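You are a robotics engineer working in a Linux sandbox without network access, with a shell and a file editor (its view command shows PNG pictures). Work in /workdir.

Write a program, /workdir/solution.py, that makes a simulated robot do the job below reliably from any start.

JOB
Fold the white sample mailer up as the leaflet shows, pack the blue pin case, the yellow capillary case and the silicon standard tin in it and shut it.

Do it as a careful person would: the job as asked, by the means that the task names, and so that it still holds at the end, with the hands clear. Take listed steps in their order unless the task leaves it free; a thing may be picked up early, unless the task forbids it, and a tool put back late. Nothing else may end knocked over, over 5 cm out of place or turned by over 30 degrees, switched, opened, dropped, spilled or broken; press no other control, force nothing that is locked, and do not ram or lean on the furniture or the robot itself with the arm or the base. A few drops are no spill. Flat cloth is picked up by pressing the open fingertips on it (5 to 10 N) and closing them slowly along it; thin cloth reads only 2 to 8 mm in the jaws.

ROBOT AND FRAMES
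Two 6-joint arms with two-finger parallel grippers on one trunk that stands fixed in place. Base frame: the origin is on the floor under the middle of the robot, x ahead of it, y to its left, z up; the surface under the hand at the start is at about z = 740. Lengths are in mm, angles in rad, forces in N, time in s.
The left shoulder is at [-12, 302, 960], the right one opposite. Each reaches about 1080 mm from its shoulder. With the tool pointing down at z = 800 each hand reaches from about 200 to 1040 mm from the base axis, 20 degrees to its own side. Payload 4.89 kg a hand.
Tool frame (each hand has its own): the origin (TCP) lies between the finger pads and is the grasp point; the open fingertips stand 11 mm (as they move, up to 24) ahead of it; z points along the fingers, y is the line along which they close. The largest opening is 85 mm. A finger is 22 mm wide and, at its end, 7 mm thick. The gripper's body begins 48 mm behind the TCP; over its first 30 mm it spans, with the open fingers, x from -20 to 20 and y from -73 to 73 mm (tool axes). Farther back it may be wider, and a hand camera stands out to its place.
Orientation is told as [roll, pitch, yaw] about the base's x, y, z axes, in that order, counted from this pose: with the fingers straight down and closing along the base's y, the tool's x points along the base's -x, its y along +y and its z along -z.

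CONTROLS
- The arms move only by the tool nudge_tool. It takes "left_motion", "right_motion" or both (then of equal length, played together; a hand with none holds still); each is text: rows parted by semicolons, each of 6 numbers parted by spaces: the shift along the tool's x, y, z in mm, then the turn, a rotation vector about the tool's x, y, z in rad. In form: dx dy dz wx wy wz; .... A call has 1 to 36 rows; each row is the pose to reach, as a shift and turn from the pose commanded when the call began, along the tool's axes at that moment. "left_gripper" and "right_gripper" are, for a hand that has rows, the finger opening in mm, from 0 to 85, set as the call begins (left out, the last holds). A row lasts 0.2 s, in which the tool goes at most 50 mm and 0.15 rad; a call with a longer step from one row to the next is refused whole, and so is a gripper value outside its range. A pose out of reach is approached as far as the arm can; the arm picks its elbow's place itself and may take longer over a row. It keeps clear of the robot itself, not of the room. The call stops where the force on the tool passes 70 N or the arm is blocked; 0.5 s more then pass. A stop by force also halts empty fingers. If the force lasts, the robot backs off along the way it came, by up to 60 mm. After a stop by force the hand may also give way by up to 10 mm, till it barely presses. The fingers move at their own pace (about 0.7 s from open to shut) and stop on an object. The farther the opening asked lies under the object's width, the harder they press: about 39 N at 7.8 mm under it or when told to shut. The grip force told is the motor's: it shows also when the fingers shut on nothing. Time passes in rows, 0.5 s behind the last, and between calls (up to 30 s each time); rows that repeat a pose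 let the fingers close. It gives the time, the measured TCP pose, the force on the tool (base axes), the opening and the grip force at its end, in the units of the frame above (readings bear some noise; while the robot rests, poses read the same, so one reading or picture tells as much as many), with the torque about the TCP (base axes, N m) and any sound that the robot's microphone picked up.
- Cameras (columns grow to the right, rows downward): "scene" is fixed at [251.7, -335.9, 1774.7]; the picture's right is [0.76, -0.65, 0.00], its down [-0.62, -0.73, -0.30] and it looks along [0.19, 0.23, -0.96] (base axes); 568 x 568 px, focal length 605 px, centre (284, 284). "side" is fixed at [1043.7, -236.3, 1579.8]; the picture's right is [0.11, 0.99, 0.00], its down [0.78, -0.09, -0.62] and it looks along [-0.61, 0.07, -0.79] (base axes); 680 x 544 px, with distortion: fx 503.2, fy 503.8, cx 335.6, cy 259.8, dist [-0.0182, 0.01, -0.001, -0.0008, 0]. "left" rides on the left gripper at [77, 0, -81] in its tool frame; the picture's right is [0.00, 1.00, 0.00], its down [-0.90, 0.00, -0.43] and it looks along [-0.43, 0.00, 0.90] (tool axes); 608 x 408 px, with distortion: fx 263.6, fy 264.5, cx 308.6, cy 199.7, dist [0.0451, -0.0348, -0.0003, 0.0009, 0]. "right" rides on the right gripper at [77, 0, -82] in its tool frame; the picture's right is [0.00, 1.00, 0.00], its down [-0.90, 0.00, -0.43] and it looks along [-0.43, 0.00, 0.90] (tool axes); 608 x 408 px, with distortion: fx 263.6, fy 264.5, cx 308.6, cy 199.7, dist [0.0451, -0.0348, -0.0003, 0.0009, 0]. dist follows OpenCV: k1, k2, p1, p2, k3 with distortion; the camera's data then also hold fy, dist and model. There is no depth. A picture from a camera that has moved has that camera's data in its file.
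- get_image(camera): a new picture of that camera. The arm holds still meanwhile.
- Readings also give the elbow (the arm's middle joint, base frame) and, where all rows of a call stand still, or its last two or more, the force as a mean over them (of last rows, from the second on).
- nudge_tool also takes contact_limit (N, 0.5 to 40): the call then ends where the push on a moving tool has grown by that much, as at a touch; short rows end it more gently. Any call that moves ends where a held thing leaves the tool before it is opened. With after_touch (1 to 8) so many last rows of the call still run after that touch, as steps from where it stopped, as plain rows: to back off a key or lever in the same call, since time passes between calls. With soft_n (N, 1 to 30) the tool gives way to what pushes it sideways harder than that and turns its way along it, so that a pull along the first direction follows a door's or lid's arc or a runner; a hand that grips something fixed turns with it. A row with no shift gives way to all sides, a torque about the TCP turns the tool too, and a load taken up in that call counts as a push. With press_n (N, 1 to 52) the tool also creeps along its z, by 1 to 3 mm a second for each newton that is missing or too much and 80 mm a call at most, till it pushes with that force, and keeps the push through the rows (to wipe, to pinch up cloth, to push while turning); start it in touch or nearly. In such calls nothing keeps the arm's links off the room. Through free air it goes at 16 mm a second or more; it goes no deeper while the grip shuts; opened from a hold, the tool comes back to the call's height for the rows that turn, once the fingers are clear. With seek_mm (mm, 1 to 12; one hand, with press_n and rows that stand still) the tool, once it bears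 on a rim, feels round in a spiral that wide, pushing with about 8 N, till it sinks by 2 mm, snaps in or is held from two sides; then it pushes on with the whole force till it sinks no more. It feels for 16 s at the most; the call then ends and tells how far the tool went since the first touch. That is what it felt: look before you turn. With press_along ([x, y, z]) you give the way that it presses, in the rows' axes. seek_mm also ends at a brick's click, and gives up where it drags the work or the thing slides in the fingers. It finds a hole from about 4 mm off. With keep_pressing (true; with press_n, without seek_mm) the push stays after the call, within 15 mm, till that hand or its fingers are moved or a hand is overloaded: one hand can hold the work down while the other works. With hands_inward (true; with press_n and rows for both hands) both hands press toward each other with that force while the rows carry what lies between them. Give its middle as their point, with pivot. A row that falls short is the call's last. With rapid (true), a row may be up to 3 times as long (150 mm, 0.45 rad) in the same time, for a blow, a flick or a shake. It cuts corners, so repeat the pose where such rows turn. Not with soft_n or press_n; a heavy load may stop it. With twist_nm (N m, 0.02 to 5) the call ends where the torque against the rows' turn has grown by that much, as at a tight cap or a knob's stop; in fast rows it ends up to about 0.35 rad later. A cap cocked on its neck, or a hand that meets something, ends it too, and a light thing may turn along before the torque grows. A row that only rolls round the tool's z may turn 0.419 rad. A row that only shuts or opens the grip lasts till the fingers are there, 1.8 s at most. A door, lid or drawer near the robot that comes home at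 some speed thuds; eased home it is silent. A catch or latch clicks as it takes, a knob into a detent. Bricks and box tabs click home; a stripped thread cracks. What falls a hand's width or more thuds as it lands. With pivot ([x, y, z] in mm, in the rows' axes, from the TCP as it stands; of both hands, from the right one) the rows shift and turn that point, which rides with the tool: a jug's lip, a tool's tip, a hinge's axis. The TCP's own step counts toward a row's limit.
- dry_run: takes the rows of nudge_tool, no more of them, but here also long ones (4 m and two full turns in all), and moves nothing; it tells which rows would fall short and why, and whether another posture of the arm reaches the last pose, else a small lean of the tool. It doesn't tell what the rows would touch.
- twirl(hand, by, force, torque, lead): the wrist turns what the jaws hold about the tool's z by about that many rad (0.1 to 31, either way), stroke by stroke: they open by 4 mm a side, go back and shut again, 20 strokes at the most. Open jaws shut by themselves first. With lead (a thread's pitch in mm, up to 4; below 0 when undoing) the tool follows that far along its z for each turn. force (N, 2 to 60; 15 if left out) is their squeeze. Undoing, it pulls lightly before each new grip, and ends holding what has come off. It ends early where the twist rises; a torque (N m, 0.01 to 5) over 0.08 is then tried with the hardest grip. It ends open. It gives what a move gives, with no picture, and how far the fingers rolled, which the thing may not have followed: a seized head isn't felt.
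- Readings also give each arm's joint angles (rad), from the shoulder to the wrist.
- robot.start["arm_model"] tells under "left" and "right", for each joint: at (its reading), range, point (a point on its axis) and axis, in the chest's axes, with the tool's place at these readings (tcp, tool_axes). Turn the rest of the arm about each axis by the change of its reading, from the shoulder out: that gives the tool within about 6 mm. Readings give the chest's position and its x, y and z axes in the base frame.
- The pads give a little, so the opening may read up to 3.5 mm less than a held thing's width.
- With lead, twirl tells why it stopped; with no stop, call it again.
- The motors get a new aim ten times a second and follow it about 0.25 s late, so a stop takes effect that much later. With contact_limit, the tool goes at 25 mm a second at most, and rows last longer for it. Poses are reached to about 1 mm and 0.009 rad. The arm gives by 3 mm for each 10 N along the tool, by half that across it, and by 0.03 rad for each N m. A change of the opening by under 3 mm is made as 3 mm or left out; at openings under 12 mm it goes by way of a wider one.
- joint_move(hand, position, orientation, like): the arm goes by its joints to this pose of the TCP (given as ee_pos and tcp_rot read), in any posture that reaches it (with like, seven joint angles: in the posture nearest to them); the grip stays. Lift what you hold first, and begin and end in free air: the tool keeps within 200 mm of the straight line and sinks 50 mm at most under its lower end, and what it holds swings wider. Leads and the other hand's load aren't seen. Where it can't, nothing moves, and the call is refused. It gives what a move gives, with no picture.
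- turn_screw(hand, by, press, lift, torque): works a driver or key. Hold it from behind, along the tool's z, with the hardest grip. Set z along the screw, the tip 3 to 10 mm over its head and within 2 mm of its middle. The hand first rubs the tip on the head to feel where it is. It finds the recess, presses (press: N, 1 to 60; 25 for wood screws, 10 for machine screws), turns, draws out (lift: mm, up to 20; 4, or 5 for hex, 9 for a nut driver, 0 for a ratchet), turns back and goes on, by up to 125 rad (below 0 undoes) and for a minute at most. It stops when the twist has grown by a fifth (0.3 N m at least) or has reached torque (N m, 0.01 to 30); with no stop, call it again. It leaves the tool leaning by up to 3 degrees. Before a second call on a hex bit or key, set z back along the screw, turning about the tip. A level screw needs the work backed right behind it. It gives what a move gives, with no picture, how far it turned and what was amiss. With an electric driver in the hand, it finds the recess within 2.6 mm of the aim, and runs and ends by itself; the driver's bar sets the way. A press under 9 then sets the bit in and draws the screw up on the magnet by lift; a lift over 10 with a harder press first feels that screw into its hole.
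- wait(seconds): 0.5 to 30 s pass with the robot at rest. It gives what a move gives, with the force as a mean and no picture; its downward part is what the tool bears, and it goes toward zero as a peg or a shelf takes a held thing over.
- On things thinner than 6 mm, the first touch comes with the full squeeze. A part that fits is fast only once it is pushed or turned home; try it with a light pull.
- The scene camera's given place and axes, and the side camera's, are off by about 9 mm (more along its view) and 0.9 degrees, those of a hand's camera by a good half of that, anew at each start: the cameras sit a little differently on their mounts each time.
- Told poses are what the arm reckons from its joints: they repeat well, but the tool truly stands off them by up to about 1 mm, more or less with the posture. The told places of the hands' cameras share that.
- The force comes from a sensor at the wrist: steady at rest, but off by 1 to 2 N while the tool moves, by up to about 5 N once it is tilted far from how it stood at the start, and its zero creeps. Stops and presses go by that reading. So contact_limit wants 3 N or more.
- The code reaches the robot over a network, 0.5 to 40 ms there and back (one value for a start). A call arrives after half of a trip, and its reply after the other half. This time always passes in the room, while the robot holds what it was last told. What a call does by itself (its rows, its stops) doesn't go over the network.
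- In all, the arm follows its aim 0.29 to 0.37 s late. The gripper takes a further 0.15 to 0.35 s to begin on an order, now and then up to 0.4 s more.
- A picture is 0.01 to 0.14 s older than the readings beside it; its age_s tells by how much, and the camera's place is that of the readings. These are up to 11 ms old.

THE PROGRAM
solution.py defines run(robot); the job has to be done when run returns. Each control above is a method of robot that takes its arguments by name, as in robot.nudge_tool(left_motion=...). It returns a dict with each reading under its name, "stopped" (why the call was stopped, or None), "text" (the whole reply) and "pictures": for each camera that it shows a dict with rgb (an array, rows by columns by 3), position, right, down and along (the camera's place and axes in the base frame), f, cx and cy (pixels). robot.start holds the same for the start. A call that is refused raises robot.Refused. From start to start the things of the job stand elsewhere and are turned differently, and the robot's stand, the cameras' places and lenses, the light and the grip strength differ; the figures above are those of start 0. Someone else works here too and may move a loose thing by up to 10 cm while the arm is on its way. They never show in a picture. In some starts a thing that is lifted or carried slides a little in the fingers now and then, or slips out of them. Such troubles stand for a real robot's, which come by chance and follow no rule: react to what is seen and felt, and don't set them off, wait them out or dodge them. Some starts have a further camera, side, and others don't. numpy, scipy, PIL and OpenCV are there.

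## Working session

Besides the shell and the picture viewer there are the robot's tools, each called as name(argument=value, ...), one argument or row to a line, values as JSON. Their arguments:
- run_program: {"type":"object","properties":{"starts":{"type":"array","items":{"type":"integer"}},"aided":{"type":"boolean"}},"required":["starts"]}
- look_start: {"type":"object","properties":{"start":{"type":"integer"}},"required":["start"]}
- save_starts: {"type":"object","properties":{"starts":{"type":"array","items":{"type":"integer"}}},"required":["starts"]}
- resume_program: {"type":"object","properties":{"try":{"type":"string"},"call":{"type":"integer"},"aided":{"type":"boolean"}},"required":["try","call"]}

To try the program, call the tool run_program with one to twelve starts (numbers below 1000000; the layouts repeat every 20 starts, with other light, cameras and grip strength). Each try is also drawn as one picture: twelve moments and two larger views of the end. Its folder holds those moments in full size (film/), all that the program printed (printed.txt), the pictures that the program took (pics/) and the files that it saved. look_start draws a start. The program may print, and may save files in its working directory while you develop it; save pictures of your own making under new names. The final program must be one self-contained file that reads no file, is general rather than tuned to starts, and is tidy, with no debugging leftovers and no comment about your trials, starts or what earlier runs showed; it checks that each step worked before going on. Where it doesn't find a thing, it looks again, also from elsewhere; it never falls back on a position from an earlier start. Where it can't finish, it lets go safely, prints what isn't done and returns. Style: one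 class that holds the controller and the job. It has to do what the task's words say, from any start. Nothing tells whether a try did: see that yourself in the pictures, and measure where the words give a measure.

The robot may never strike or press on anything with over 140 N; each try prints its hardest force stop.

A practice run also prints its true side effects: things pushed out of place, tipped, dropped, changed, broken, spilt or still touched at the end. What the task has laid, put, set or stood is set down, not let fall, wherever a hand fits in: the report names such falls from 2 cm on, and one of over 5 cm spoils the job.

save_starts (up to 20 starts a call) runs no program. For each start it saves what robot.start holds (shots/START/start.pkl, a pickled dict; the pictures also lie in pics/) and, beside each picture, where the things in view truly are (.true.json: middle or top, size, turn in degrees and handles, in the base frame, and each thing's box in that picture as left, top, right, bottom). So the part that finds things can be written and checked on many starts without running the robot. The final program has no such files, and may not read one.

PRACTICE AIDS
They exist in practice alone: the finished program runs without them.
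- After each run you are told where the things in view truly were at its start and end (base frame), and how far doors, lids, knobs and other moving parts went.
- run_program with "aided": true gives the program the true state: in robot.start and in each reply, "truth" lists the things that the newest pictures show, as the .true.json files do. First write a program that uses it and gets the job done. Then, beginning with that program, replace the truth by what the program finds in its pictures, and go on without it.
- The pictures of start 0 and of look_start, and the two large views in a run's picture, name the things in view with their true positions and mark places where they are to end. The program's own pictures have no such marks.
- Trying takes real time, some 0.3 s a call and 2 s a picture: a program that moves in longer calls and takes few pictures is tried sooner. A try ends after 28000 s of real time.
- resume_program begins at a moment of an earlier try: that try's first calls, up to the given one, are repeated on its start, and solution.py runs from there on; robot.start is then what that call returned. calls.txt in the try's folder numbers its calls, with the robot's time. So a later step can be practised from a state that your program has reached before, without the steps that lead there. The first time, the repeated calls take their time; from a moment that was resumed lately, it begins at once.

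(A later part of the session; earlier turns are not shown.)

```bash
cd /workdir; python3 -c "
import json,glob,pickle,os
for s in range(20):
    d=pickle.load(open(f'shots/{s}/start.pkl','rb'))
    T={}
    for f in glob.glob(f'shots/{s}/pics/*.true.json'):
        for t in json.load(open(f))['things']: T[t['name']]=t
    print('==',s,list(d['pictures']),d['left_ee_pos'],d['right_ee_pos'],d['chest position'], d['pictures']['scene']['position'])
    for n,t in T.items():
        if 'moves' in t: continue
        print('   ',n,t.get('centre',t.get('top')),t.get('size'),t.get('yaw'))
    print('   parts',[n.replace('white sample mailer ','') for n,t in T.items() if 'moves' in t])
"
python3 -c "
import cv2,numpy as np
ims=[cv2.imread(f'/workdir/shots/{s}/pics/000_scene.png') for s in range(20)]
print([i.shape for i in ims])
ims=[cv2.resize(i,(480,480)) for i in ims]
for k in range(2):
    sub=ims[k*10:k*10+10]+[np.zeros((480,480,3),np.uint8)]*2
    cv2.imwrite(f'/workdir/pics/m{k}.png',np.vstack([np.hstack(sub[r*4:r*4+4]) for r in range(3)]))
"
```

```text
== 0 ['scene', 'right', 'left', 'side'] [558.9, -41.2, 984.3] [541.4, -594.5, 980.4] [0.1, -0.2, 959.8] [ 251.7 -335.9 1774.7]
    white sample mailer [463.0, -155.0, 741.0] [176.0, 103.0, 3.0] -122.0
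    blue pin case [404.0, -446.0, 756.0] [80.0, 50.0, 16.0] 47.0
    white sample mailer inside [466.0, -157.0, 743.0] [132.0, 76.0] -122.0
    yellow capillary case [462.0, -501.0, 756.0] [100.0, 30.0, 16.0] 47.0
    silicon standard tin [561.0, 222.0, 756.0] [43.0, 42.0, 16.0] -110.0
    lint-free cloth [667.0, -698.0, 851.0] None None
    dispatch board [436.0, -477.0, 744.0] [140.0, 170.0, 8.0] 47.0
    mailer leaflet [821.0, -136.0, 873.0] [420.0, 193.0, 265.0] -87.0
   parts ['left wall top', 'left outer wall', 'left inner wall', 'left back ear', 'left front ear', 'left lid wing', 'back wall', 'front wall']
== 1 ['scene', 'right', 'left', 'side'] [559.4, 31.4, 1019.8] [491.5, -345.8, 1047.6] [-0.1, 0.1, 960.0] [ 180.4 -173.5 1751. ]
    white sample mailer [427.0, -56.0, 741.0] [176.0, 103.0, 3.0] -79.0
    blue pin case [477.0, -455.0, 756.0] [80.0, 50.0, 16.0] -136.0
    white sample mailer inside [431.0, -56.0, 743.0] [132.0, 76.0] -79.0
    yellow capillary case [422.0, -397.0, 756.0] [100.0, 30.0, 16.0] -136.0
    silicon standard tin [518.0, 279.0, 756.0] [43.0, 42.0, 16.0] 26.0
    dispatch board [446.0, -423.0, 744.0] [140.0, 170.0, 8.0] -136.0
   parts ['left lid wing', 'lid', 'left back ear', 'back wall', 'tuck flap', 'left outer wall', 'right inner wall', 'right lid wing', 'left wall top', 'right back ear']
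== 2 ['scene', 'right', 'left', 'side'] [644.2, 105.8, 983.7] [546.4, -429.7, 985.1] [-0.1, -0.0, 960.0] [ 209.3   -7.2 1741.5]
    white sample mailer [476.0, -45.0, 741.0] [176.0, 103.0, 3.0] -74.0
    blue pin case [587.0, -496.0, 756.0] [80.0, 50.0, 16.0] -137.0
    white sample mailer inside [480.0, -44.0, 743.0] [132.0, 76.0] -74.0
    yellow capillary case [532.0, -437.0, 756.0] [100.0, 30.0, 16.0] -137.0
    silicon standard tin [564.0, 226.0, 756.0] [43.0, 42.0, 16.0] 144.0
    dispatch board [556.0, -463.0, 744.0] [140.0, 170.0, 8.0] -137.0
    standards board [570.0, 234.0, 744.0] [110.0, 100.0, 8.0] 144.0
   parts ['left lid wing', 'lid', 'tuck flap', 'left back ear', 'back wall', 'right inner wall', 'right lid wing', 'left outer wall', 'left wall top']
== 3 ['scene', 'right', 'left', 'side'] [559.5, 28.4, 1029.3] [677.9, -433.1, 983.8] [0.0, 0.1, 959.9] [ 182.9  -43.1 1771.6]
    white sample mailer [375.0, -70.0, 741.0] [176.0, 103.0, 3.0] -89.0
    blue pin case [504.0, -357.0, 756.0] [80.0, 50.0, 16.0] 71.0
    white sample mailer inside [379.0, -70.0, 743.0] [132.0, 76.0] -89.0
    yellow capillary case [580.0, -383.0, 756.0] [100.0, 30.0, 16.0] 71.0
    silicon standard tin [472.0, 236.0, 756.0] [43.0, 42.0, 16.0] 180.0
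    lint-free cloth [616.0, -648.0, 851.0] None None
    sponge [920.0, -650.0, 866.0] None None
    dispatch board [547.0, -372.0, 744.0] [140.0, 170.0, 8.0] 71.0
    mailer leaflet [766.0, -88.0, 873.0] [420.0, 193.0, 265.0] -89.0
   parts ['left lid wing', 'lid', 'left back ear', 'tuck flap', 'back wall', 'left outer wall']
== 4 ['scene', 'right', 'left', 'side'] [551.4, 101.9, 1053.3] [531.6, -390.3, 1002.9] [-0.0, -0.0, 960.1] [ 265.3   23.3 1766.9]
    white sample mailer [388.0, 11.0, 741.0] [176.0, 103.0, 3.0] -98.0
    blue pin case [342.0, -365.0, 756.0] [80.0, 50.0, 16.0] 118.0
    white sample mailer inside [392.0, 10.0, 743.0] [132.0, 76.0] -98.0
    yellow capillary case [412.0, -327.0, 756.0] [100.0, 30.0, 16.0] 118.0
    silicon standard tin [465.0, 296.0, 756.0] [43.0, 42.0, 16.0] -7.0
    lint-free cloth [616.0, -598.0, 851.0] None None
    dispatch board [381.0, -344.0, 744.0] [140.0, 170.0, 8.0] 118.0
    mailer leaflet [756.0, -84.0, 873.0] [420.0, 193.0, 265.0] -97.0
   parts ['left lid wing', 'left back ear', 'lid', 'back wall', 'left outer wall', 'tuck flap', 'left wall top', 'left inner wall']
== 5 ['scene', 'right', 'left', 'side'] [552.4, 93.0, 989.1] [530.3, -429.6, 987.6] [0.1, -0.2, 960.0] [ 316.1 -210.2 1760.3]
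    white sample mailer [476.0, -92.0, 741.0] [176.0, 103.0, 3.0] -90.0
    blue pin case [529.0, -408.0, 756.0] [80.0, 50.0, 16.0] -79.0
    white sample mailer inside [480.0, -92.0, 743.0] [132.0, 76.0] -90.0
    yellow capillary case [451.0, -424.0, 756.0] [100.0, 30.0, 16.0] -79.0
    silicon standard tin [550.0, 295.0, 756.0] [43.0, 42.0, 16.0] -22.0
    dispatch board [485.0, -417.0, 744.0] [140.0, 170.0, 8.0] -79.0
    standards board [546.0, 286.0, 744.0] [110.0, 100.0, 8.0] -22.0
   parts ['left back ear', 'left inner wall', 'left wall top', 'left outer wall', 'left lid wing', 'right inner wall', 'left front ear', 'back wall', 'right wall top']
== 6 ['scene', 'right', 'left', 'side'] [573.0, 198.4, 1057.7] [533.9, -331.4, 1066.9] [0.0, 0.1, 960.1] [ 171.6 -117.7 1749.2]
    white sample mailer [375.0, -4.0, 741.0] [176.0, 103.0, 3.0] -86.0
    blue pin case [578.0, -279.0, 756.0] [80.0, 50.0, 16.0] -102.0
    white sample mailer inside [379.0, -3.0, 743.0] [132.0, 76.0] -86.0
    yellow capillary case [500.0, -263.0, 756.0] [100.0, 30.0, 16.0] -102.0
    silicon standard tin [495.0, 381.0, 756.0] [43.0, 42.0, 16.0] -82.0
    lint-free cloth [616.0, -548.0, 851.0] None None
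    dispatch board [534.0, -270.0, 744.0] [140.0, 170.0, 8.0] -102.0
    mailer leaflet [774.0, -4.0, 873.0] [420.0, 193.0, 265.0] -84.0
    standards board [486.0, 379.0, 744.0] [110.0, 100.0, 8.0] -82.0
   parts ['left lid wing', 'left back ear', 'tuck flap', 'lid', 'right inner wall', 'left inner wall', 'left wall top']
== 7 ['scene', 'right', 'left', 'side'] [559.6, 34.0, 1024.2] [506.0, -327.4, 1081.1] [-0.0, -0.1, 959.9] [ 1.8630e+02 -1.6000e+00  1.7519e+03]
    white sample mailer [360.0, -43.0, 741.0] [176.0, 103.0, 3.0] -76.0
    blue pin case [550.0, -373.0, 756.0] [80.0, 50.0, 16.0] -31.0
    white sample mailer inside [364.0, -42.0, 743.0] [132.0, 76.0] -76.0
    yellow capillary case [509.0, -442.0, 756.0] [100.0, 30.0, 16.0] -31.0
    silicon standard tin [500.0, 213.0, 756.0] [43.0, 42.0, 16.0] -65.0
    mailer leaflet [754.0, -136.0, 873.0] [420.0, 193.0, 265.0] -93.0
    standards board [491.0, 209.0, 744.0] [110.0, 100.0, 8.0] -65.0
    dispatch board [527.0, -412.0, 744.0] [140.0, 170.0, 8.0] -31.0
   parts ['tuck flap', 'lid', 'left lid wing', 'back wall', 'right lid wing', 'left back ear', 'right back ear', 'right inner wall']
== 8 ['scene', 'right', 'left', 'side'] [552.8, 92.1, 1054.7] [527.7, -381.3, 1019.2] [0.0, 0.2, 960.0] [ 349.5   55.4 1772.5]
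    white sample mailer [379.0, -33.0, 741.0] [176.0, 103.0, 3.0] -97.0
    blue pin case [431.0, -333.0, 756.0] [80.0, 50.0, 16.0] -65.0
    white sample mailer inside [383.0, -34.0, 743.0] [132.0, 76.0] -97.0
    yellow capillary case [359.0, -368.0, 756.0] [100.0, 30.0, 16.0] -65.0
    silicon standard tin [499.0, 330.0, 756.0] [43.0, 42.0, 16.0] -121.0
    lint-free cloth [617.0, -598.0, 851.0] None None
    dispatch board [390.0, -353.0, 744.0] [140.0, 170.0, 8.0] -65.0
    mailer leaflet [771.0, -28.0, 873.0] [420.0, 193.0, 265.0] -91.0
   parts ['left lid wing', 'left back ear', 'lid', 'left wall top', 'left outer wall', 'back wall', 'left inner wall', 'right lid wing']
== 9 ['scene', 'right', 'left', 'side'] [686.8, 181.1, 979.4] [520.3, -318.2, 1002.4] [0.2, 0.0, 959.9] [ 144.6  -82.5 1770. ]
    white sample mailer [478.0, 29.0, 741.0] [176.0, 103.0, 3.0] -83.0
    blue pin case [473.0, -436.0, 756.0] [80.0, 50.0, 16.0] 150.0
    white sample mailer inside [482.0, 29.0, 743.0] [132.0, 76.0] -83.0
    yellow capillary case [513.0, -367.0, 756.0] [100.0, 30.0, 16.0] 150.0
    silicon standard tin [529.0, 352.0, 756.0] [43.0, 42.0, 16.0] 81.0
    dispatch board [495.0, -397.0, 744.0] [140.0, 170.0, 8.0] 150.0
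    laundry basket [855.0, 330.0, 785.0] [300.0, 230.0, 90.0] -180.0
    blue lab t-shirt [877.0, 339.0, 788.0] None None
    mailer leaflet [862.0, -46.0, 873.0] [420.0, 193.0, 265.0] -89.0
   parts ['left lid wing', 'tuck flap', 'lid', 'left back ear', 'right inner wall', 'back wall', 'right wall top']
== 10 ['scene', 'right', 'left', 'side'] [673.5, 374.6, 1065.7] [537.8, -158.4, 981.9] [-0.1, -0.3, 959.9] [ 277.7 -239.5 1736. ]
    white sample mailer [415.0, 96.0, 741.0] [176.0, 103.0, 3.0] -73.0
    blue pin case [552.0, -273.0, 756.0] [80.0, 50.0, 16.0] -80.0
    white sample mailer inside [419.0, 97.0, 743.0] [132.0, 76.0] -73.0
    yellow capillary case [473.0, -287.0, 756.0] [100.0, 30.0, 16.0] -80.0
    silicon standard tin [475.0, 379.0, 756.0] [43.0, 42.0, 16.0] 92.0
    dispatch board [507.0, -281.0, 744.0] [140.0, 170.0, 8.0] -80.0
    blue lab t-shirt [827.0, 388.0, 788.0] None None
    laundry basket [805.0, 380.0, 785.0] [300.0, 230.0, 90.0] 180.0
    mailer leaflet [816.0, -29.0, 873.0] [420.0, 193.0, 265.0] -91.0
   parts ['right inner wall', 'right wall top', 'right outer wall', 'right back ear', 'right front ear', 'right lid wing', 'back wall']
== 11 ['scene', 'right', 'left', 'side'] [533.1, 173.2, 1067.4] [603.9, -367.5, 996.8] [0.1, -0.1, 959.9] [ 197.9  -97.2 1774.3]
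    white sample mailer [372.0, 21.0, 741.0] [176.0, 103.0, 3.0] -86.0
    blue pin case [336.0, -324.0, 756.0] [80.0, 50.0, 16.0] 82.0
    white sample mailer inside [376.0, 21.0, 743.0] [132.0, 76.0] -86.0
    yellow capillary case [415.0, -335.0, 756.0] [100.0, 30.0, 16.0] 82.0
    silicon standard tin [487.0, 356.0, 756.0] [43.0, 42.0, 16.0] 18.0
    lint-free cloth [616.0, -548.0, 851.0] None None
    sponge [810.0, -550.0, 866.0] None None
    dispatch board [380.0, -330.0, 744.0] [140.0, 170.0, 8.0] 82.0
    mailer leaflet [773.0, -106.0, 873.0] [420.0, 193.0, 265.0] -90.0
   parts ['left lid wing', 'left back ear', 'lid', 'tuck flap', 'back wall', 'left outer wall', 'left wall top']
== 12 ['scene', 'right', 'left', 'side'] [616.5, 209.7, 1067.7] [540.0, -339.1, 1050.0] [0.1, -0.0, 960.2] [ 298.5   67.7 1724.4]
    white sample mailer [466.0, 17.0, 741.0] [176.0, 103.0, 3.0] -90.0
    blue pin case [616.0, -293.0, 756.0] [80.0, 50.0, 16.0] -92.0
    white sample mailer inside [470.0, 17.0, 743.0] [132.0, 76.0] -90.0
    yellow capillary case [536.0, -290.0, 756.0] [100.0, 30.0, 16.0] -92.0
    silicon standard tin [590.0, 328.0, 756.0] [43.0, 42.0, 16.0] 141.0
    dispatch board [571.0, -291.0, 744.0] [140.0, 170.0, 8.0] -92.0
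    lint-free cloth [716.0, -548.0, 851.0] None None
    standards board [597.0, 336.0, 744.0] [110.0, 100.0, 8.0] 141.0
   parts ['left lid wing', 'left back ear', 'right inner wall', 'left inner wall', 'left wall top', 'left outer wall', 'right wall top', 'lid']
== 13 ['scene', 'right', 'left', 'side'] [606.3, 272.2, 1083.6] [694.8, -302.1, 1040.0] [0.1, -0.1, 960.0] [ 232.  -197.3 1728.2]
    white sample mailer [406.0, 83.0, 741.0] [176.0, 103.0, 3.0] -140.0
    blue pin case [484.0, -327.0, 756.0] [80.0, 50.0, 16.0] 114.0
    white sample mailer inside [409.0, 80.0, 743.0] [132.0, 76.0] -140.0
    yellow capillary case [557.0, -295.0, 756.0] [100.0, 30.0, 16.0] 114.0
    silicon standard tin [498.0, 331.0, 756.0] [43.0, 42.0, 16.0] -151.0
    dispatch board [525.0, -309.0, 744.0] [140.0, 170.0, 8.0] 114.0
    blue lab t-shirt [777.0, 339.0, 788.0] None None
    laundry basket [755.0, 330.0, 785.0] [300.0, 230.0, 90.0] -180.0
    mailer leaflet [773.0, -28.0, 873.0] [420.0, 193.0, 265.0] -95.0
    lint-free cloth [617.0, -598.0, 851.0] None None
    sponge [810.0, -600.0, 866.0] None None
    standards board [494.0, 340.0, 744.0] [110.0, 100.0, 8.0] -151.0
   parts ['left inner wall', 'left wall top', 'left outer wall', 'tuck flap']
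== 14 ['scene', 'right', 'left', 'side'] [542.4, 142.6, 1033.4] [621.3, -261.0, 1051.6] [-0.1, -0.2, 960.1] [  55.7  -72.  2035.5]
    white sample mailer [479.0, -8.0, 742.0] [176.0, 103.0, 3.0] -88.0
    blue pin case [658.0, -265.0, 756.0] [80.0, 50.0, 16.0] -70.0
    white sample mailer inside [483.0, -8.0, 743.0] [132.0, 76.0] -88.0
    yellow capillary case [583.0, -292.0, 756.0] [100.0, 30.0, 16.0] -70.0
    silicon standard tin [572.0, 364.0, 756.0] [43.0, 42.0, 16.0] 114.0
    dispatch board [616.0, -280.0, 744.0] [140.0, 170.0, 8.0] -70.0
   parts ['left back ear', 'left wall top', 'left outer wall', 'left inner wall', 'left lid wing', 'back wall', 'left front ear', 'lid', 'right inner wall', 'right back ear']
== 15 ['scene', 'right', 'left', 'side'] [659.0, 284.4, 976.9] [532.4, -262.5, 990.5] [0.0, 0.0, 960.1] [ 208.5  -36.8 1775.4]
    white sample mailer [376.0, 8.0, 741.0] [176.0, 103.0, 3.0] -58.0
    blue pin case [597.0, -270.0, 756.0] [80.0, 50.0, 16.0] -81.0
    white sample mailer inside [379.0, 11.0, 743.0] [132.0, 76.0] -58.0
    yellow capillary case [518.0, -283.0, 756.0] [100.0, 30.0, 16.0] -81.0
    silicon standard tin [418.0, 382.0, 756.0] [43.0, 42.0, 16.0] 109.0
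    blue lab t-shirt [777.0, 388.0, 788.0] None None
    dispatch board [553.0, -277.0, 744.0] [140.0, 170.0, 8.0] -81.0
    laundry basket [755.0, 380.0, 785.0] [300.0, 230.0, 90.0] 180.0
    lint-free cloth [616.0, -548.0, 851.0] None None
   parts ['right inner wall', 'tuck flap', 'right wall top', 'right outer wall', 'left lid wing', 'right front ear', 'lid']
== 16 ['scene', 'right', 'left', 'side'] [539.4, 154.3, 1001.4] [694.9, -340.2, 993.7] [0.1, 0.0, 959.9] [ 238.8  -40.3 1774.7]
    white sample mailer [403.0, 65.0, 741.0] [176.0, 103.0, 3.0] -72.0
    blue pin case [416.0, -244.0, 756.0] [80.0, 50.0, 16.0] 11.0
    white sample mailer inside [407.0, 67.0, 743.0] [132.0, 76.0] -72.0
    yellow capillary case [431.0, -322.0, 756.0] [100.0, 30.0, 16.0] 11.0
    silicon standard tin [504.0, 306.0, 756.0] [43.0, 42.0, 16.0] -80.0
    lint-free cloth [617.0, -548.0, 851.0] None None
    sponge [810.0, -550.0, 866.0] None None
    standards board [494.0, 304.0, 744.0] [110.0, 100.0, 8.0] -80.0
   parts ['lid', 'left lid wing', 'back wall', 'left back ear', 'tuck flap', 'right lid wing', 'right back ear', 'left outer wall']
== 17 ['scene', 'right', 'left', 'side'] [700.4, 323.9, 972.8] [603.5, -256.7, 1015.5] [-0.1, 0.1, 960.0] [ 150.7   95.9 1728.5]
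    white sample mailer [441.0, 76.0, 741.0] [176.0, 103.0, 3.0] -113.0
    blue pin case [441.0, -288.0, 756.0] [80.0, 50.0, 16.0] -19.0
    white sample mailer inside [445.0, 74.0, 743.0] [132.0, 76.0] -113.0
    yellow capillary case [416.0, -364.0, 756.0] [100.0, 30.0, 16.0] -19.0
    silicon standard tin [561.0, 352.0, 756.0] [43.0, 42.0, 16.0] -119.0
    blue lab t-shirt [827.0, 388.0, 788.0] None None
    laundry basket [805.0, 380.0, 785.0] [300.0, 230.0, 90.0] 180.0
    standards board [552.0, 357.0, 744.0] [110.0, 100.0, 8.0] -119.0
    dispatch board [427.0, -331.0, 744.0] [140.0, 170.0, 8.0] -19.0
    lint-free cloth [666.0, -548.0, 851.0] None None
   parts ['left inner wall', 'left wall top', 'left back ear', 'right lid wing', 'left lid wing', 'left outer wall']
== 18 ['scene', 'right', 'left', 'side'] [644.5, 49.8, 986.5] [513.5, -441.8, 1064.1] [0.0, -0.1, 960.0] [ 431.4   12.5 1814.8]
    white sample mailer [441.0, -66.0, 741.0] [176.0, 103.0, 3.0] -119.0
    blue pin case [422.0, -461.0, 756.0] [80.0, 50.0, 16.0] 35.0
    white sample mailer inside [444.0, -67.0, 743.0] [132.0, 76.0] -119.0
    yellow capillary case [468.0, -526.0, 756.0] [100.0, 30.0, 16.0] 35.0
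    silicon standard tin [528.0, 245.0, 756.0] [43.0, 42.0, 16.0] 108.0
    mailer leaflet [814.0, -147.0, 873.0] [420.0, 193.0, 265.0] -100.0
    laundry basket [805.0, 230.0, 785.0] [300.0, 230.0, 90.0] -180.0
    blue lab t-shirt [827.0, 239.0, 788.0] None None
    dispatch board [448.0, -498.0, 744.0] [140.0, 170.0, 8.0] 35.0
   parts ['left back ear', 'left lid wing', 'left inner wall', 'left wall top', 'left outer wall', 'back wall', 'lid']
== 19 ['scene', 'right', 'left', 'side'] [545.5, 246.1, 1034.0] [557.5, -268.4, 1041.1] [-0.0, 0.1, 959.9] [ 251.1  -31.4 1790.6]
    white sample mailer [366.0, 82.0, 741.0] [176.0, 103.0, 3.0] -117.0
    blue pin case [350.0, -300.0, 756.0] [80.0, 50.0, 16.0] 143.0
    white sample mailer inside [369.0, 80.0, 743.0] [132.0, 76.0] -117.0
    yellow capillary case [399.0, -236.0, 756.0] [100.0, 30.0, 16.0] 143.0
    silicon standard tin [508.0, 352.0, 756.0] [43.0, 42.0, 16.0] 157.0
    lint-free cloth [616.0, -498.0, 851.0] None None
    standards board [512.0, 362.0, 744.0] [110.0, 100.0, 8.0] 157.0
    dispatch board [377.0, -264.0, 744.0] [140.0, 170.0, 8.0] 143.0
    mailer leaflet [774.0, 71.0, 873.0] [420.0, 193.0, 265.0] -87.0
   parts ['left inner wall', 'left wall top', 'left back ear', 'left outer wall', 'left lid wing', 'left front ear', 'right lid wing']
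[(568, 568, 3), (568, 568, 3), (568, 568, 3), (568, 568, 3), (568, 568, 3), (568, 568, 3), (568, 568, 3), (568, 568, 3), (568, 568, 3), (568, 568, 3), (568, 568, 3), (568, 568, 3), (568, 568, 3), (568, 568, 3), (568, 568, 3), (568, 568, 3), (568, 568, 3), (568, 568, 3), (568, 568, 3), (568, 568, 3)]
```

View /workdir/pics/m0.png

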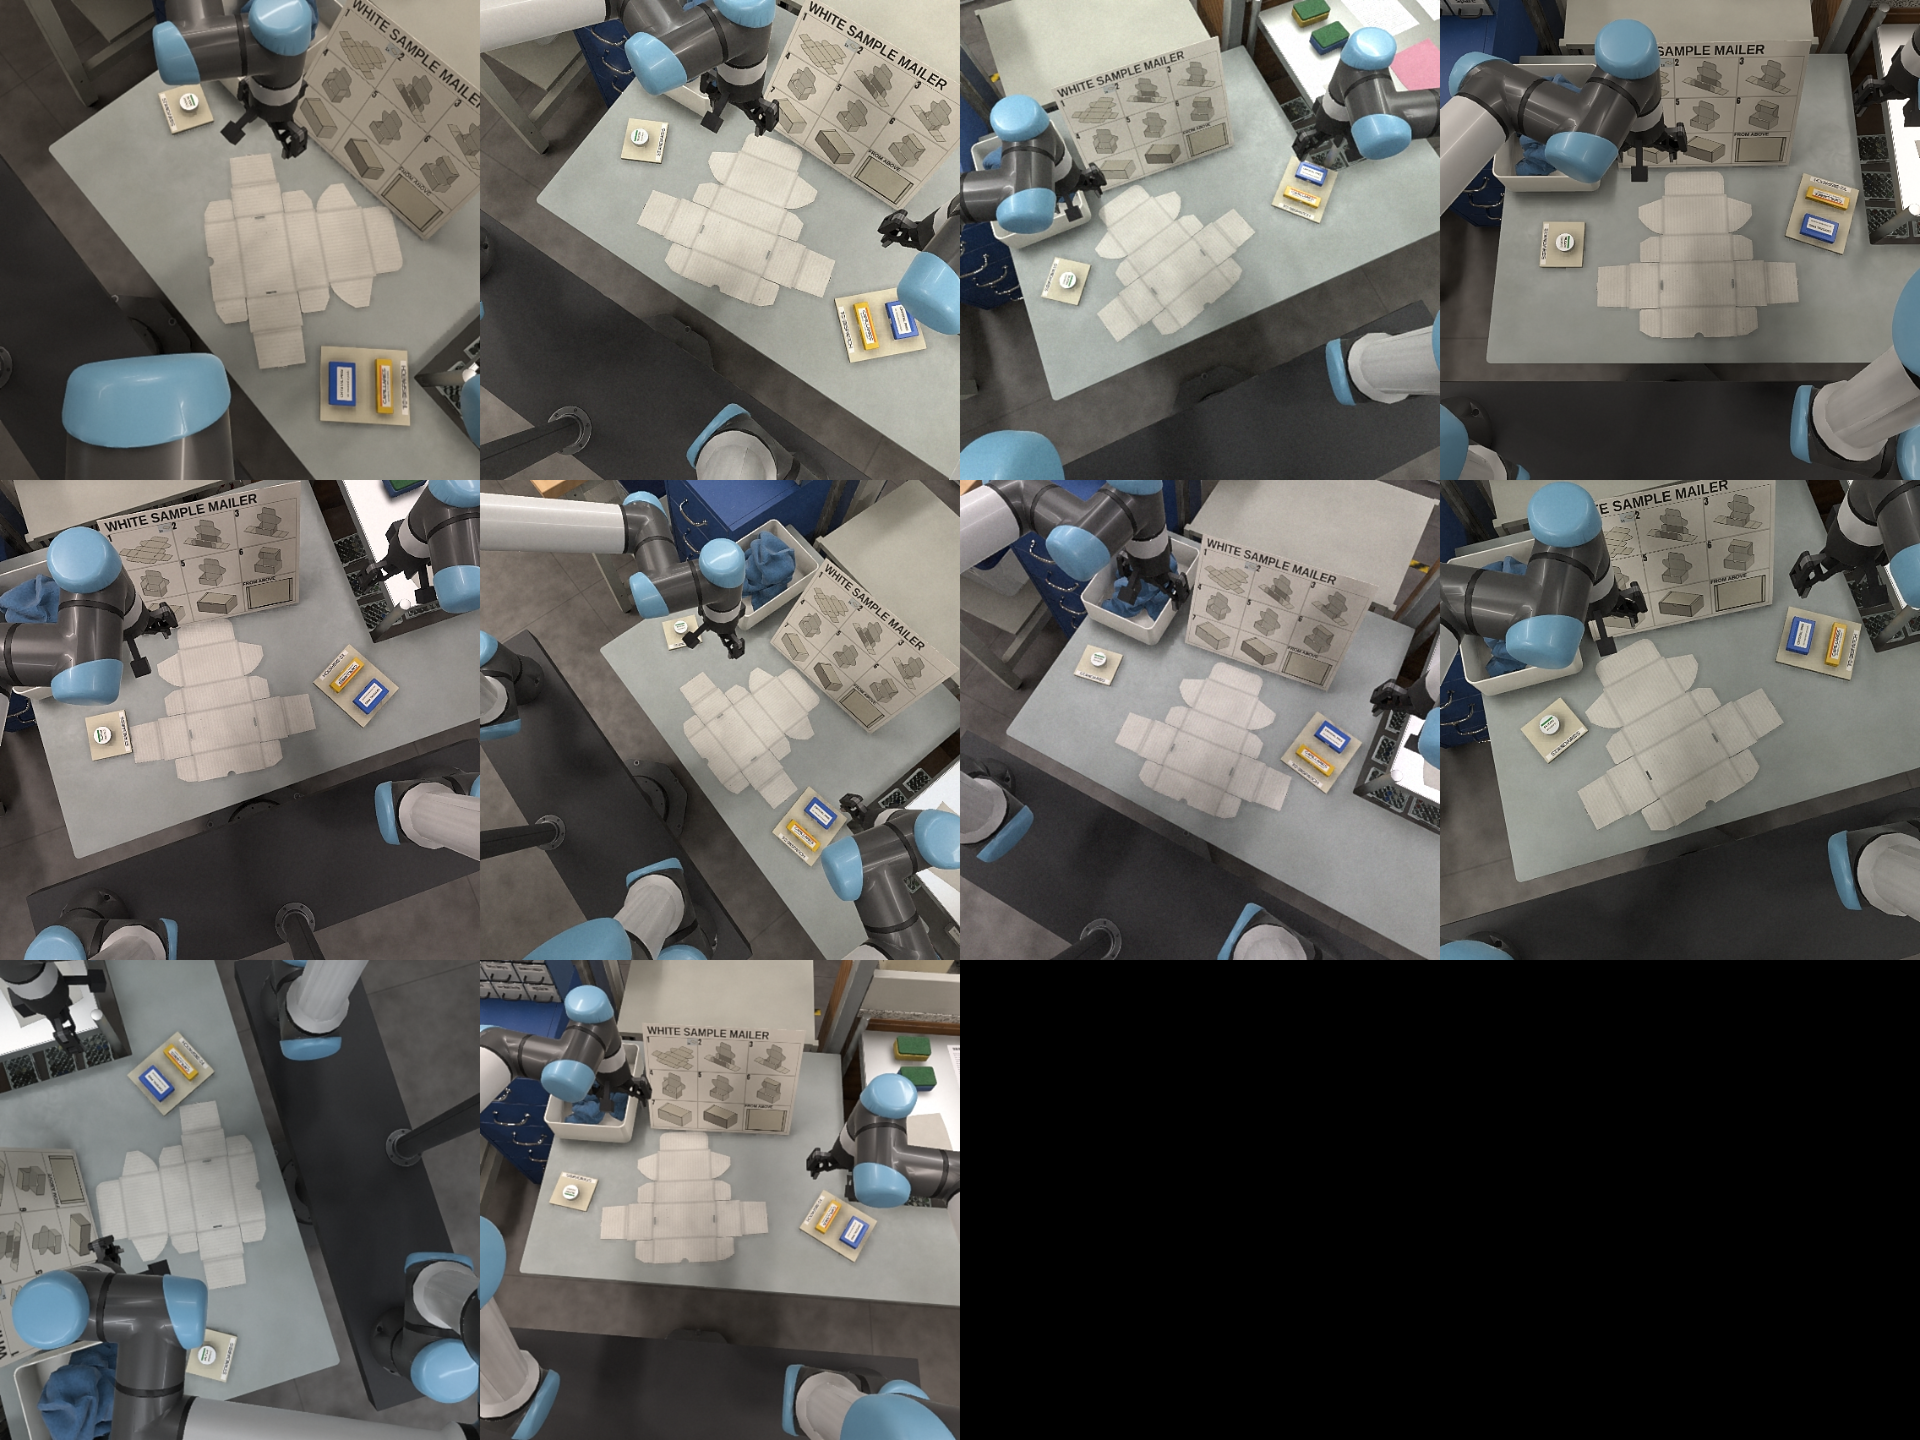

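View /workdir/pics/m1.png

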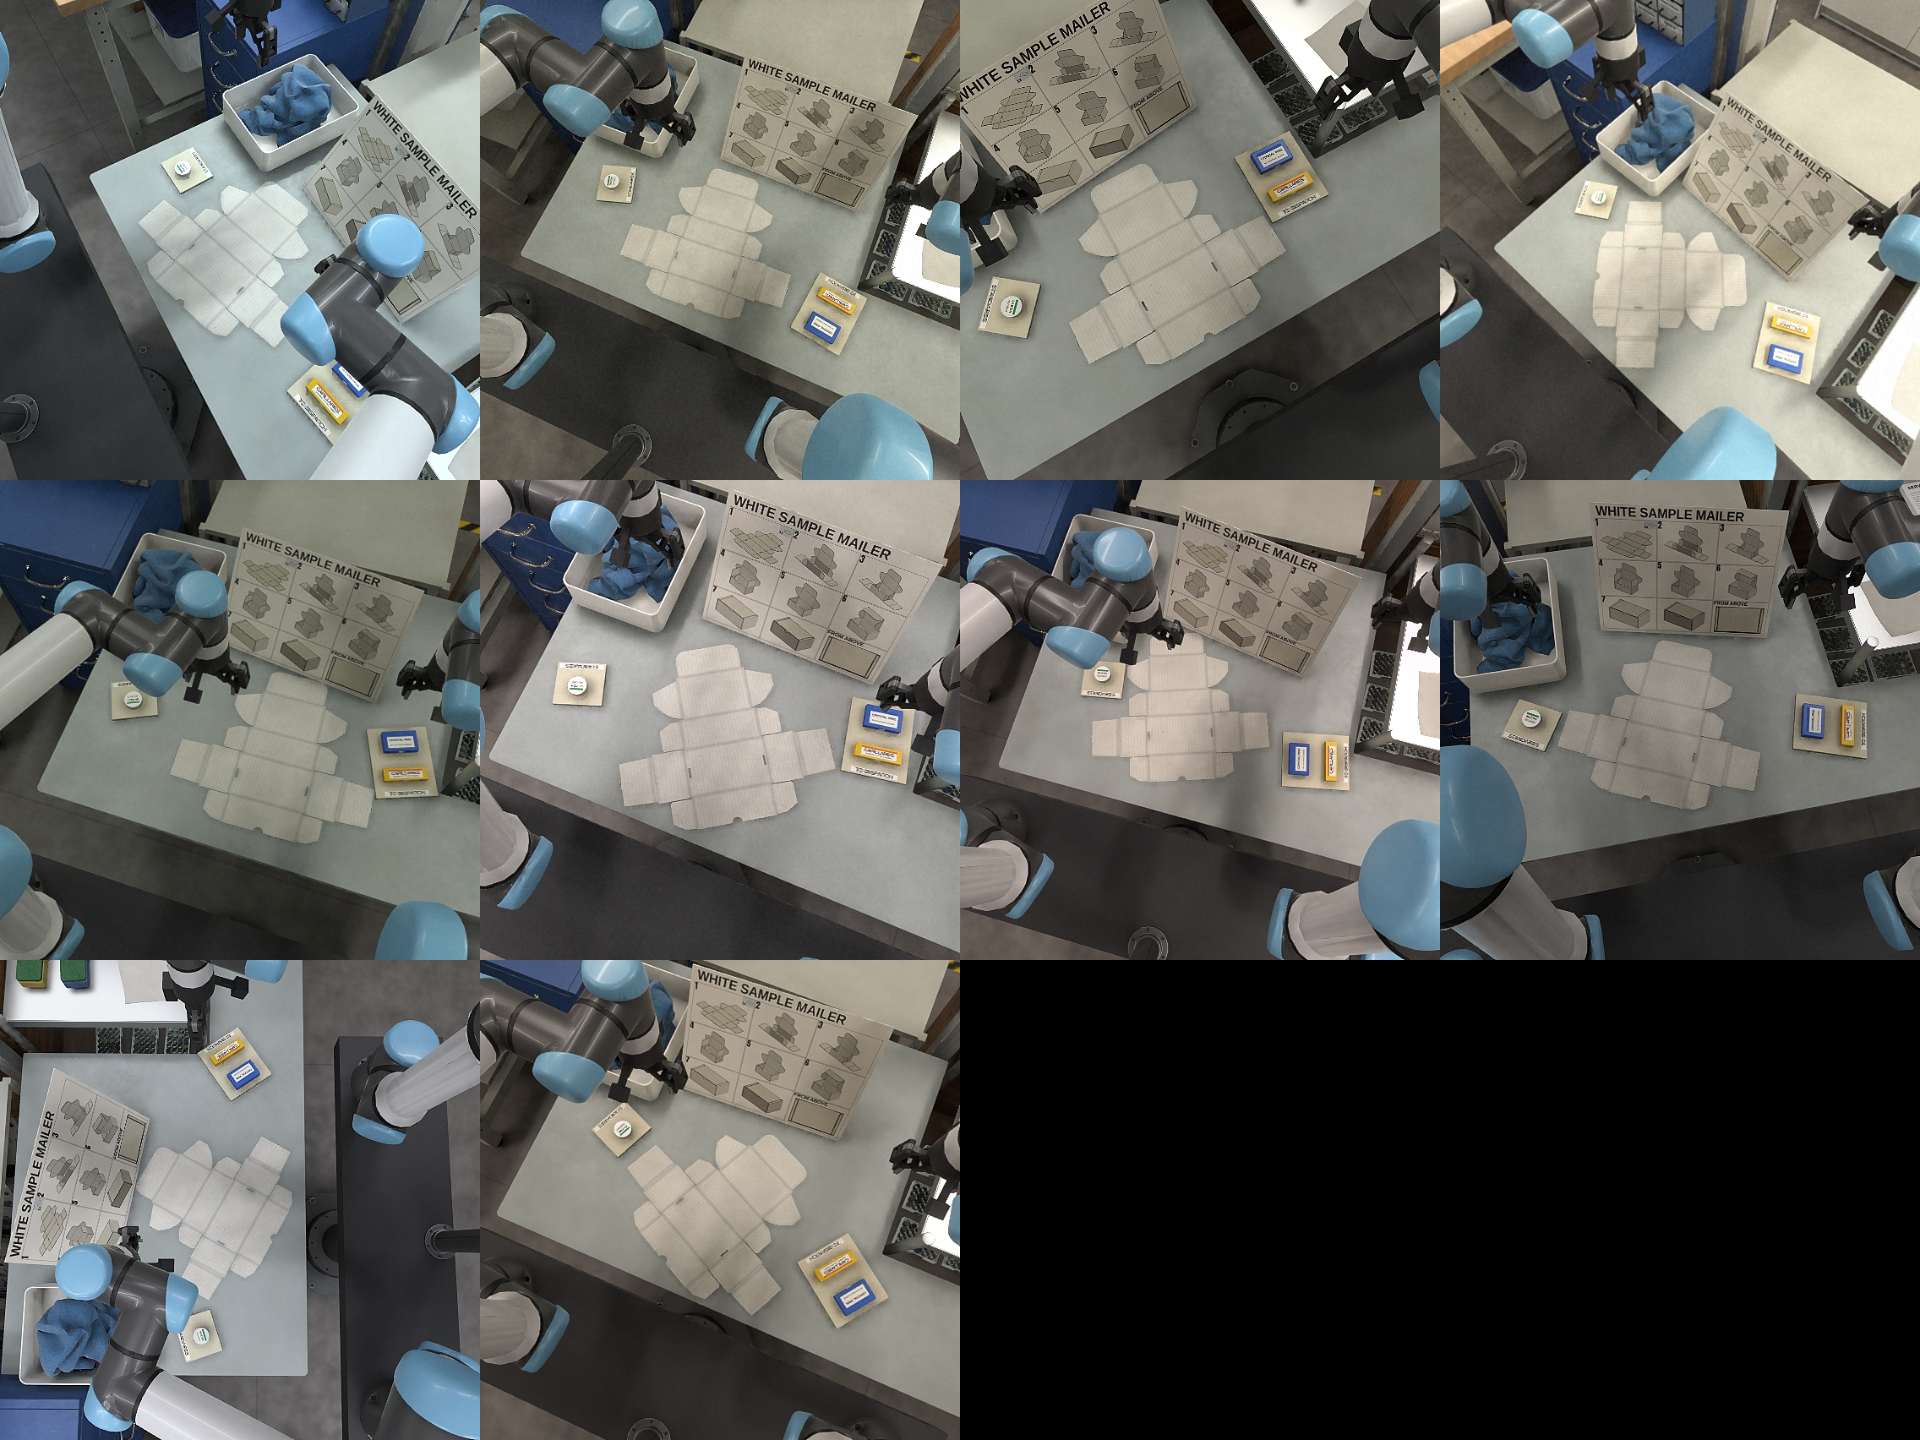

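```bash
mkdir -p /workdir/dev; cd /workdir; cat > dev/base.py <<'EOF'
import numpy as np, cv2, json
from scipy.spatial.transform import Rotation as Rot, Slerp
R0 = np.diag([-1.0, 1.0, -1.0])
def rpy2R(rpy): return Rot.from_euler('xyz', rpy).as_matrix() @ R0
def R2rpy(R): return Rot.from_matrix(R @ R0).as_euler('xyz')
def unit(v):
    v=np.asarray(v,float); return v/np.linalg.norm(v)
def frame(z, y):
    z=unit(z); y=np.asarray(y,float); y=unit(y-z*(y@z)); return np.column_stack([np.cross(y,z),y,z])
class Base:
    def __init__(s, robot):
        s.r=robot; s.last=robot.start; s.cmd={}; s.n=0
        for h in ('left','right'): s.sync(h)
    def meas(s,h): return np.array(s.last[h+'_ee_pos'],float), rpy2R(s.last[h+'_tcp_rot'])
    def sync(s,h): s.cmd[h]=s.meas(h)
    def rows(s,h,poses):
        p0,Rc=s.cmd[h]; out=[]
        for p,R in poses:
            d=Rc.T@(np.asarray(p)-p0); w=Rot.from_matrix(Rc.T@R).as_rotvec()
            out.append(' '.join('%.4f'%v for v in [*d,*w]))
        return '; '.join(out)
    def play(s,paths,grip=None,**kw):
        n=max(len(v) for v in paths.values())
        paths={h:list(v)+[v[-1]]*(n-len(v)) for h,v in paths.items()}
        for i in range(0,n,36):
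            a={h+'_motion':s.rows(h,v[i:i+36]) for h,v in paths.items()}
            for h,g in (grip or {}).items(): a[h+'_gripper']=g
            s.last=s.r.nudge_tool(**a,**kw)
            for h,v in paths.items():
                if s.last['stopped'] or 'press_n' in kw or 'soft_n' in kw: s.sync(h)
                else: s.cmd[h]=(np.array(v[i:i+36][-1][0],float),v[i:i+36][-1][1])
            if s.last['stopped']: print('STOP',s.last['stopped']); break
        return s.last
    def line(s,a,b,step=40,turn=0.13):
        (p0,Ra),(p1,Rb)=a,b; p0=np.asarray(p0,float); p1=np.asarray(p1,float)
        w=Rot.from_matrix(Ra.T@Rb).as_rotvec()
        n=max(1,int(np.ceil(max(np.linalg.norm(p1-p0)/step,np.linalg.norm(w)/turn))))
        return [(p0+(p1-p0)*t,Ra@Rot.from_rotvec(w*t).as_matrix()) for t in np.arange(1,n+1)/n]
    def go(s,h,p,R=None,grip=None,step=40,**kw):
        R=s.cmd[h][1] if R is None else R
        return s.play({h:s.line(s.cmd[h],(p,R),step)},None if grip is None else {h:grip},**kw)
    def pic(s,c):
        s.last=s.r.get_image(camera=c); return s.last['pictures'][c]
EOF
cat > dev/t1.py <<'EOF'
def run(robot):
    b=Base(robot)
    print(robot.start.keys()); 
    print([ (t['name']) for t in robot.start.get('truth',[])])
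    r=b.go('left',[500,60,1050]); print(r['text']); print(r.keys(), r['pictures'].keys())
    b.go('right',[450,-450,1050])
    # leaflet close-ups
    for (x,y,z,pt) in [(690,-46,1000,-0.5),(770,60,975,-0.5),(770,-46,975,-0.5),(770,-150,975,-0.5),(740,-150,900,-0.5),(740,-46,900,-0.5),(740,60,900,-0.5)]:
        r=b.go('left',[x,y,z],rpy2R([0,pt,0])); print(r['left_ee_pos'],r['left_tcp_rot'])
        p=b.pic('left')
    print(b.last['text'])
    b.go('left',[600,60,1000],rpy2R([0,0,0]))
    for (x,y,z) in [(560,30,1000),(520,30,850),(660,50,850),(520,180,850),(520,-130,850)]:
        b.go('left',[x,y,z],rpy2R([0,0.3,0])); b.pic('left')
    b.pic('scene'); b.pic('side')
EOF
cat dev/base.py dev/t1.py > solution.py
```

```text
(no output)
```

run_program(
  starts=[9],
  aided=true,
)

```text
start 9: the program ran to its end; ended at 25 s after 29 calls; force stops 0; side effects: none; picture: runs/002_start9/film.png
truly, at the start (base frame, mm): white sample mailer middle [478.0, 29.0, 741.0], turned -83.0 degrees; blue pin case middle [473.0, -436.0, 756.0], turned 150.0 degrees; white sample mailer inside top [482.0, 29.0, 743.0], turned -83.0 degrees; yellow capillary case middle [513.0, -367.0, 756.0], turned 150.0 degrees; silicon standard tin middle [529.0, 352.0, 756.0], turned 81.0 degrees; white sample mailer left lid wing middle [634.0, 149.0, 741.0], turned to 0.0 degrees (shut 90.0, open 0.0); dispatch board middle [495.0, -397.0, 744.0], turned 150.0 degrees; white sample mailer tuck flap middle [726.0, 57.0, 741.0], turned to -0.0 degrees (shut 90.0, open 0.0); white sample mailer lid middle [646.0, 48.0, 741.0], turned to -0.0 degrees (shut 90.0, open 0.0); white sample mailer left back ear middle [549.0, 145.0, 741.0], turned to 0.0 degrees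 (shut 90.0, open 0.0); white sample mailer right inner wall middle [500.0, -166.0, 741.0], turned to -0.0 degrees (shut 90.0, open 0.0); white sample mailer back wall middle [563.0, 38.0, 741.0], turned to -0.0 degrees (shut 90.0, open 0.0); laundry basket middle [855.0, 330.0, 785.0], turned -180.0 degrees; blue lab t-shirt middle [877.0, 339.0, 788.0], its own corners (two of the hem, then the upper outer ends) [[869.0, 433.0, 748.0], [896.0, 328.0, 746.0], [748.0, 419.0, 756.0], [937.0, 408.0, 745.0]], the middle of its top edge [845.0, 228.0, 748.0], 12% lying open; white sample mailer right wall top middle [496.0, -130.0, 741.0], turned to -0.0 degrees (shut 90.0, open 0.0); mailer leaflet middle [862.0, -46.0, 873.0], turned -89.0 degrees
truly, at the end (base frame, mm): white sample mailer middle [478.0, 29.0, 741.0], turned -83.0 degrees; blue pin case middle [473.0, -436.0, 756.0], turned 150.0 degrees; white sample mailer inside top [482.0, 29.0, 743.0], turned -83.0 degrees; yellow capillary case middle [513.0, -367.0, 756.0], turned 150.0 degrees; silicon standard tin middle [529.0, 352.0, 756.0], turned 81.0 degrees; white sample mailer right wall top middle [496.0, -130.0, 741.0], turned to -0.0 degrees (shut 90.0, open 0.0); white sample mailer right inner wall middle [500.0, -166.0, 741.0], turned to -0.0 degrees (shut 90.0, open 0.0); white sample mailer right outer wall middle [492.0, -93.0, 741.0], turned to -0.0 degrees (shut 90.0, open 0.0); white sample mailer right back ear middle [574.0, -69.0, 741.0], turned to 0.0 degrees (shut 90.0, open 0.0); white sample mailer right front ear middle [407.0, -88.0, 741.0], turned to -0.0 degrees (shut 90.0, open 0.0); white sample mailer right lid wing middle [657.0, -54.0, 741.0], turned to 0.0 degrees (shut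 90.0, open 0.0); white sample mailer back wall middle [563.0, 38.0, 741.0], turned to -0.0 degrees (shut 90.0, open 0.0); white sample mailer front wall middle [393.0, 19.0, 741.0], turned to 0.0 degrees (shut 90.0, open 0.0); white sample mailer lid middle [646.0, 48.0, 741.0], turned to -0.0 degrees (shut 90.0, open 0.0); dispatch board middle [495.0, -397.0, 744.0], turned 150.0 degrees; white sample mailer left back ear middle [549.0, 145.0, 741.0], turned to 0.0 degrees (shut 90.0, open 0.0)
truly, parts that move: white sample mailer left lid wing turns from 90 (shut) to 0 (open) degrees: 0 at the start, 0 to 0 on the way, 0 at the end; white sample mailer tuck flap turns from 90 (shut) to 0 (open) degrees: -0 at the start, -0 to -0 on the way, -0 at the end; white sample mailer lid turns from 90 (shut) to 0 (open) degrees: -0 at the start, -0 to -0 on the way, -0 at the end; white sample mailer left back ear turns from 90 (shut) to 0 (open) degrees: 0 at the start, 0 to 0 on the way, 0 at the end; white sample mailer right inner wall turns from 90 (shut) to 0 (open) degrees: -0 at the start, -0 to -0 on the way, -0 at the end; white sample mailer back wall turns from 90 (shut) to 0 (open) degrees: -0 at the start, -0 to -0 on the way, -0 at the end; white sample mailer right wall top turns from 90 (shut) to 0 (open) degrees: -0 at the start, -0 to -0 on the way, -0 at the end; white sample mailer left outer wall turns from 90 (shut) to 0 (open) degrees: -0 at the start, -0 to -0 on the way, -0 at the end
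dict_keys(['stopped', 'text', 'clock', 'left_ee_pos', 'left_tcp_rot', 'left_ft_force', 'left_ft_torque', 'left_grip_width', 'left_grasp_force', 'left_joint angles', 'left_elbow', 'right_ee_pos', 'right_tcp_rot', 'right_ft_force', 'right_ft_torque', 'right_grip_width', 'right_grasp_force', 'right_joint angles', 'right_elbow', 'chest position', 'chest axes', 'truth', 'pictures', 'arm_model'])
['white sample mailer', 'blue pin case', 'white sample mailer inside', 'yellow capillary case', 'silicon standard tin', 'white sample mailer left lid wing', 'dispatch board', 'white sample mailer tuck flap', 'white sample mailer lid', 'white sample mailer left back ear', 'white sample mailer right inner wall', 'white sample mailer back wall', 'laundry basket', 'blue lab t-shirt', 'white sample mailer right wall top', 'mailer leaflet']
clock: 2.1
left_ee_pos: [499.5, 59.4, 1050.0]
left_tcp_rot: [0.0, 0.0, 0.002]
left_ft_force: [-0.3, 0.5, -0.8]
left_ft_torque: [-0.07, -0.04, 0.0]
left_grip_width: 85.2
left_grasp_force: 0.0
left_joint angles: [0.45, 0.166, 0.0, 1.628, 1.796, 1.571, 0.45]
left_elbow: [120.0, 382.9, 1378.9]
right_ee_pos: [520.3, -318.2, 1002.4]
right_tcp_rot: [0.0, 0.0, 0.0]
right_ft_force: [0.2, 0.2, 0.4]
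right_ft_torque: [-0.03, 0.03, 0.0]
right_grip_width: 85.2
right_grasp_force: 0.1
right_joint angles: [-0.07, -0.033, 0.0, 1.97, 1.937, 1.571, -0.072]
right_elbow: [47.0, -411.8, 1385.2]
left joints allow a turn about the tool's z of: [3.491, -2.618]
chest position: [0.2, 0.0, 959.9]
chest axes: [[1.0, 0.0, 0.0], [0.0, 1.0, 0.0], [0.0, 0.0, 1.0]]
dict_keys(['stopped', 'text', 'clock', 'left_ee_pos', 'left_tcp_rot', 'left_ft_force', 'left_ft_torque', 'left_grip_width', 'left_grasp_force', 'left_joint angles', 'left_elbow', 'right_ee_pos', 'right_tcp_rot', 'right_ft_force', 'right_ft_torque', 'right_grip_width', 'right_grasp_force', 'right_joint angles', 'right_elbow', "left joints allow a turn about the tool's z of", 'chest position', 'chest axes', 'truth', 'pictures']) dict_keys([])
[689.2, -46.7, 1000.4] [0.005, -0.495, 0.002]
[769.9, 59.8, 975.3] [0.002, -0.498, 0.002]
[770.2, -46.5, 975.7] [0.005, -0.497, 0.002]
[770.7, -150.3, 975.8] [0.003, -0.497, 0.002]
[740.8, -150.1, 900.6] [0.003, -0.497, 0.002]
[740.0, -46.4, 900.2] [-0.002, -0.503, 0.0]
[740.1, 59.8, 899.9] [-0.002, -0.503, 0.002]
taken
```

```bash
cd /workdir; ls -R runs/002_start9; cat runs/002_start9/calls.txt | cut -c1-200 | head -40
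```

```text
runs/002_start9:
calls.txt
film
film.png
pics
printed.txt
solution.py

runs/002_start9/film:
00_0s.png
01_5s.png
02_5s.png
03_12s.png
04_12s.png
05_18s.png
06_18s.png
07_25s.png
08_25s.png
09_25s.png
10_25s.png
11_25s.png

runs/002_start9/pics:
000_left.json
000_left.png
000_right.json
000_right.png
000_scene.json
000_scene.png
000_side.json
000_side.png
005_left.json
005_left.png
007_left.json
007_left.png
009_left.json
009_left.png
011_left.json
011_left.png
014_left.json
014_left.png
016_left.json
016_left.png
018_left.json
018_left.png
022_left.json
022_left.png
024_left.json
024_left.png
026_left.json
026_left.png
028_left.json
028_left.png
031_left.json
031_left.png
032_scene.json
032_scene.png
033_side.json
033_side.png
1 2.1 s nudge_tool
2 3.5 s nudge_tool
3 5.4 s nudge_tool
4 5.4 s get_image
5 6.8 s nudge_tool
6 6.8 s get_image
7 8.1 s nudge_tool
8 8.1 s get_image
9 10.3 s nudge_tool
10 10.3 s get_image
11 12.4 s nudge_tool
12 12.4 s get_image
13 13.7 s nudge_tool
14 13.7 s get_image
15 15.0 s nudge_tool
16 15.0 s get_image
17 16.7 s nudge_tool
18 17.9 s nudge_tool
19 17.9 s get_image
20 19.4 s nudge_tool
21 19.4 s get_image
22 20.9 s nudge_tool
23 20.9 s get_image
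24 22.5 s nudge_tool
25 22.5 s get_image
26 24.8 s nudge_tool
27 24.8 s get_image
28 24.8 s get_image
29 24.8 s get_image
```

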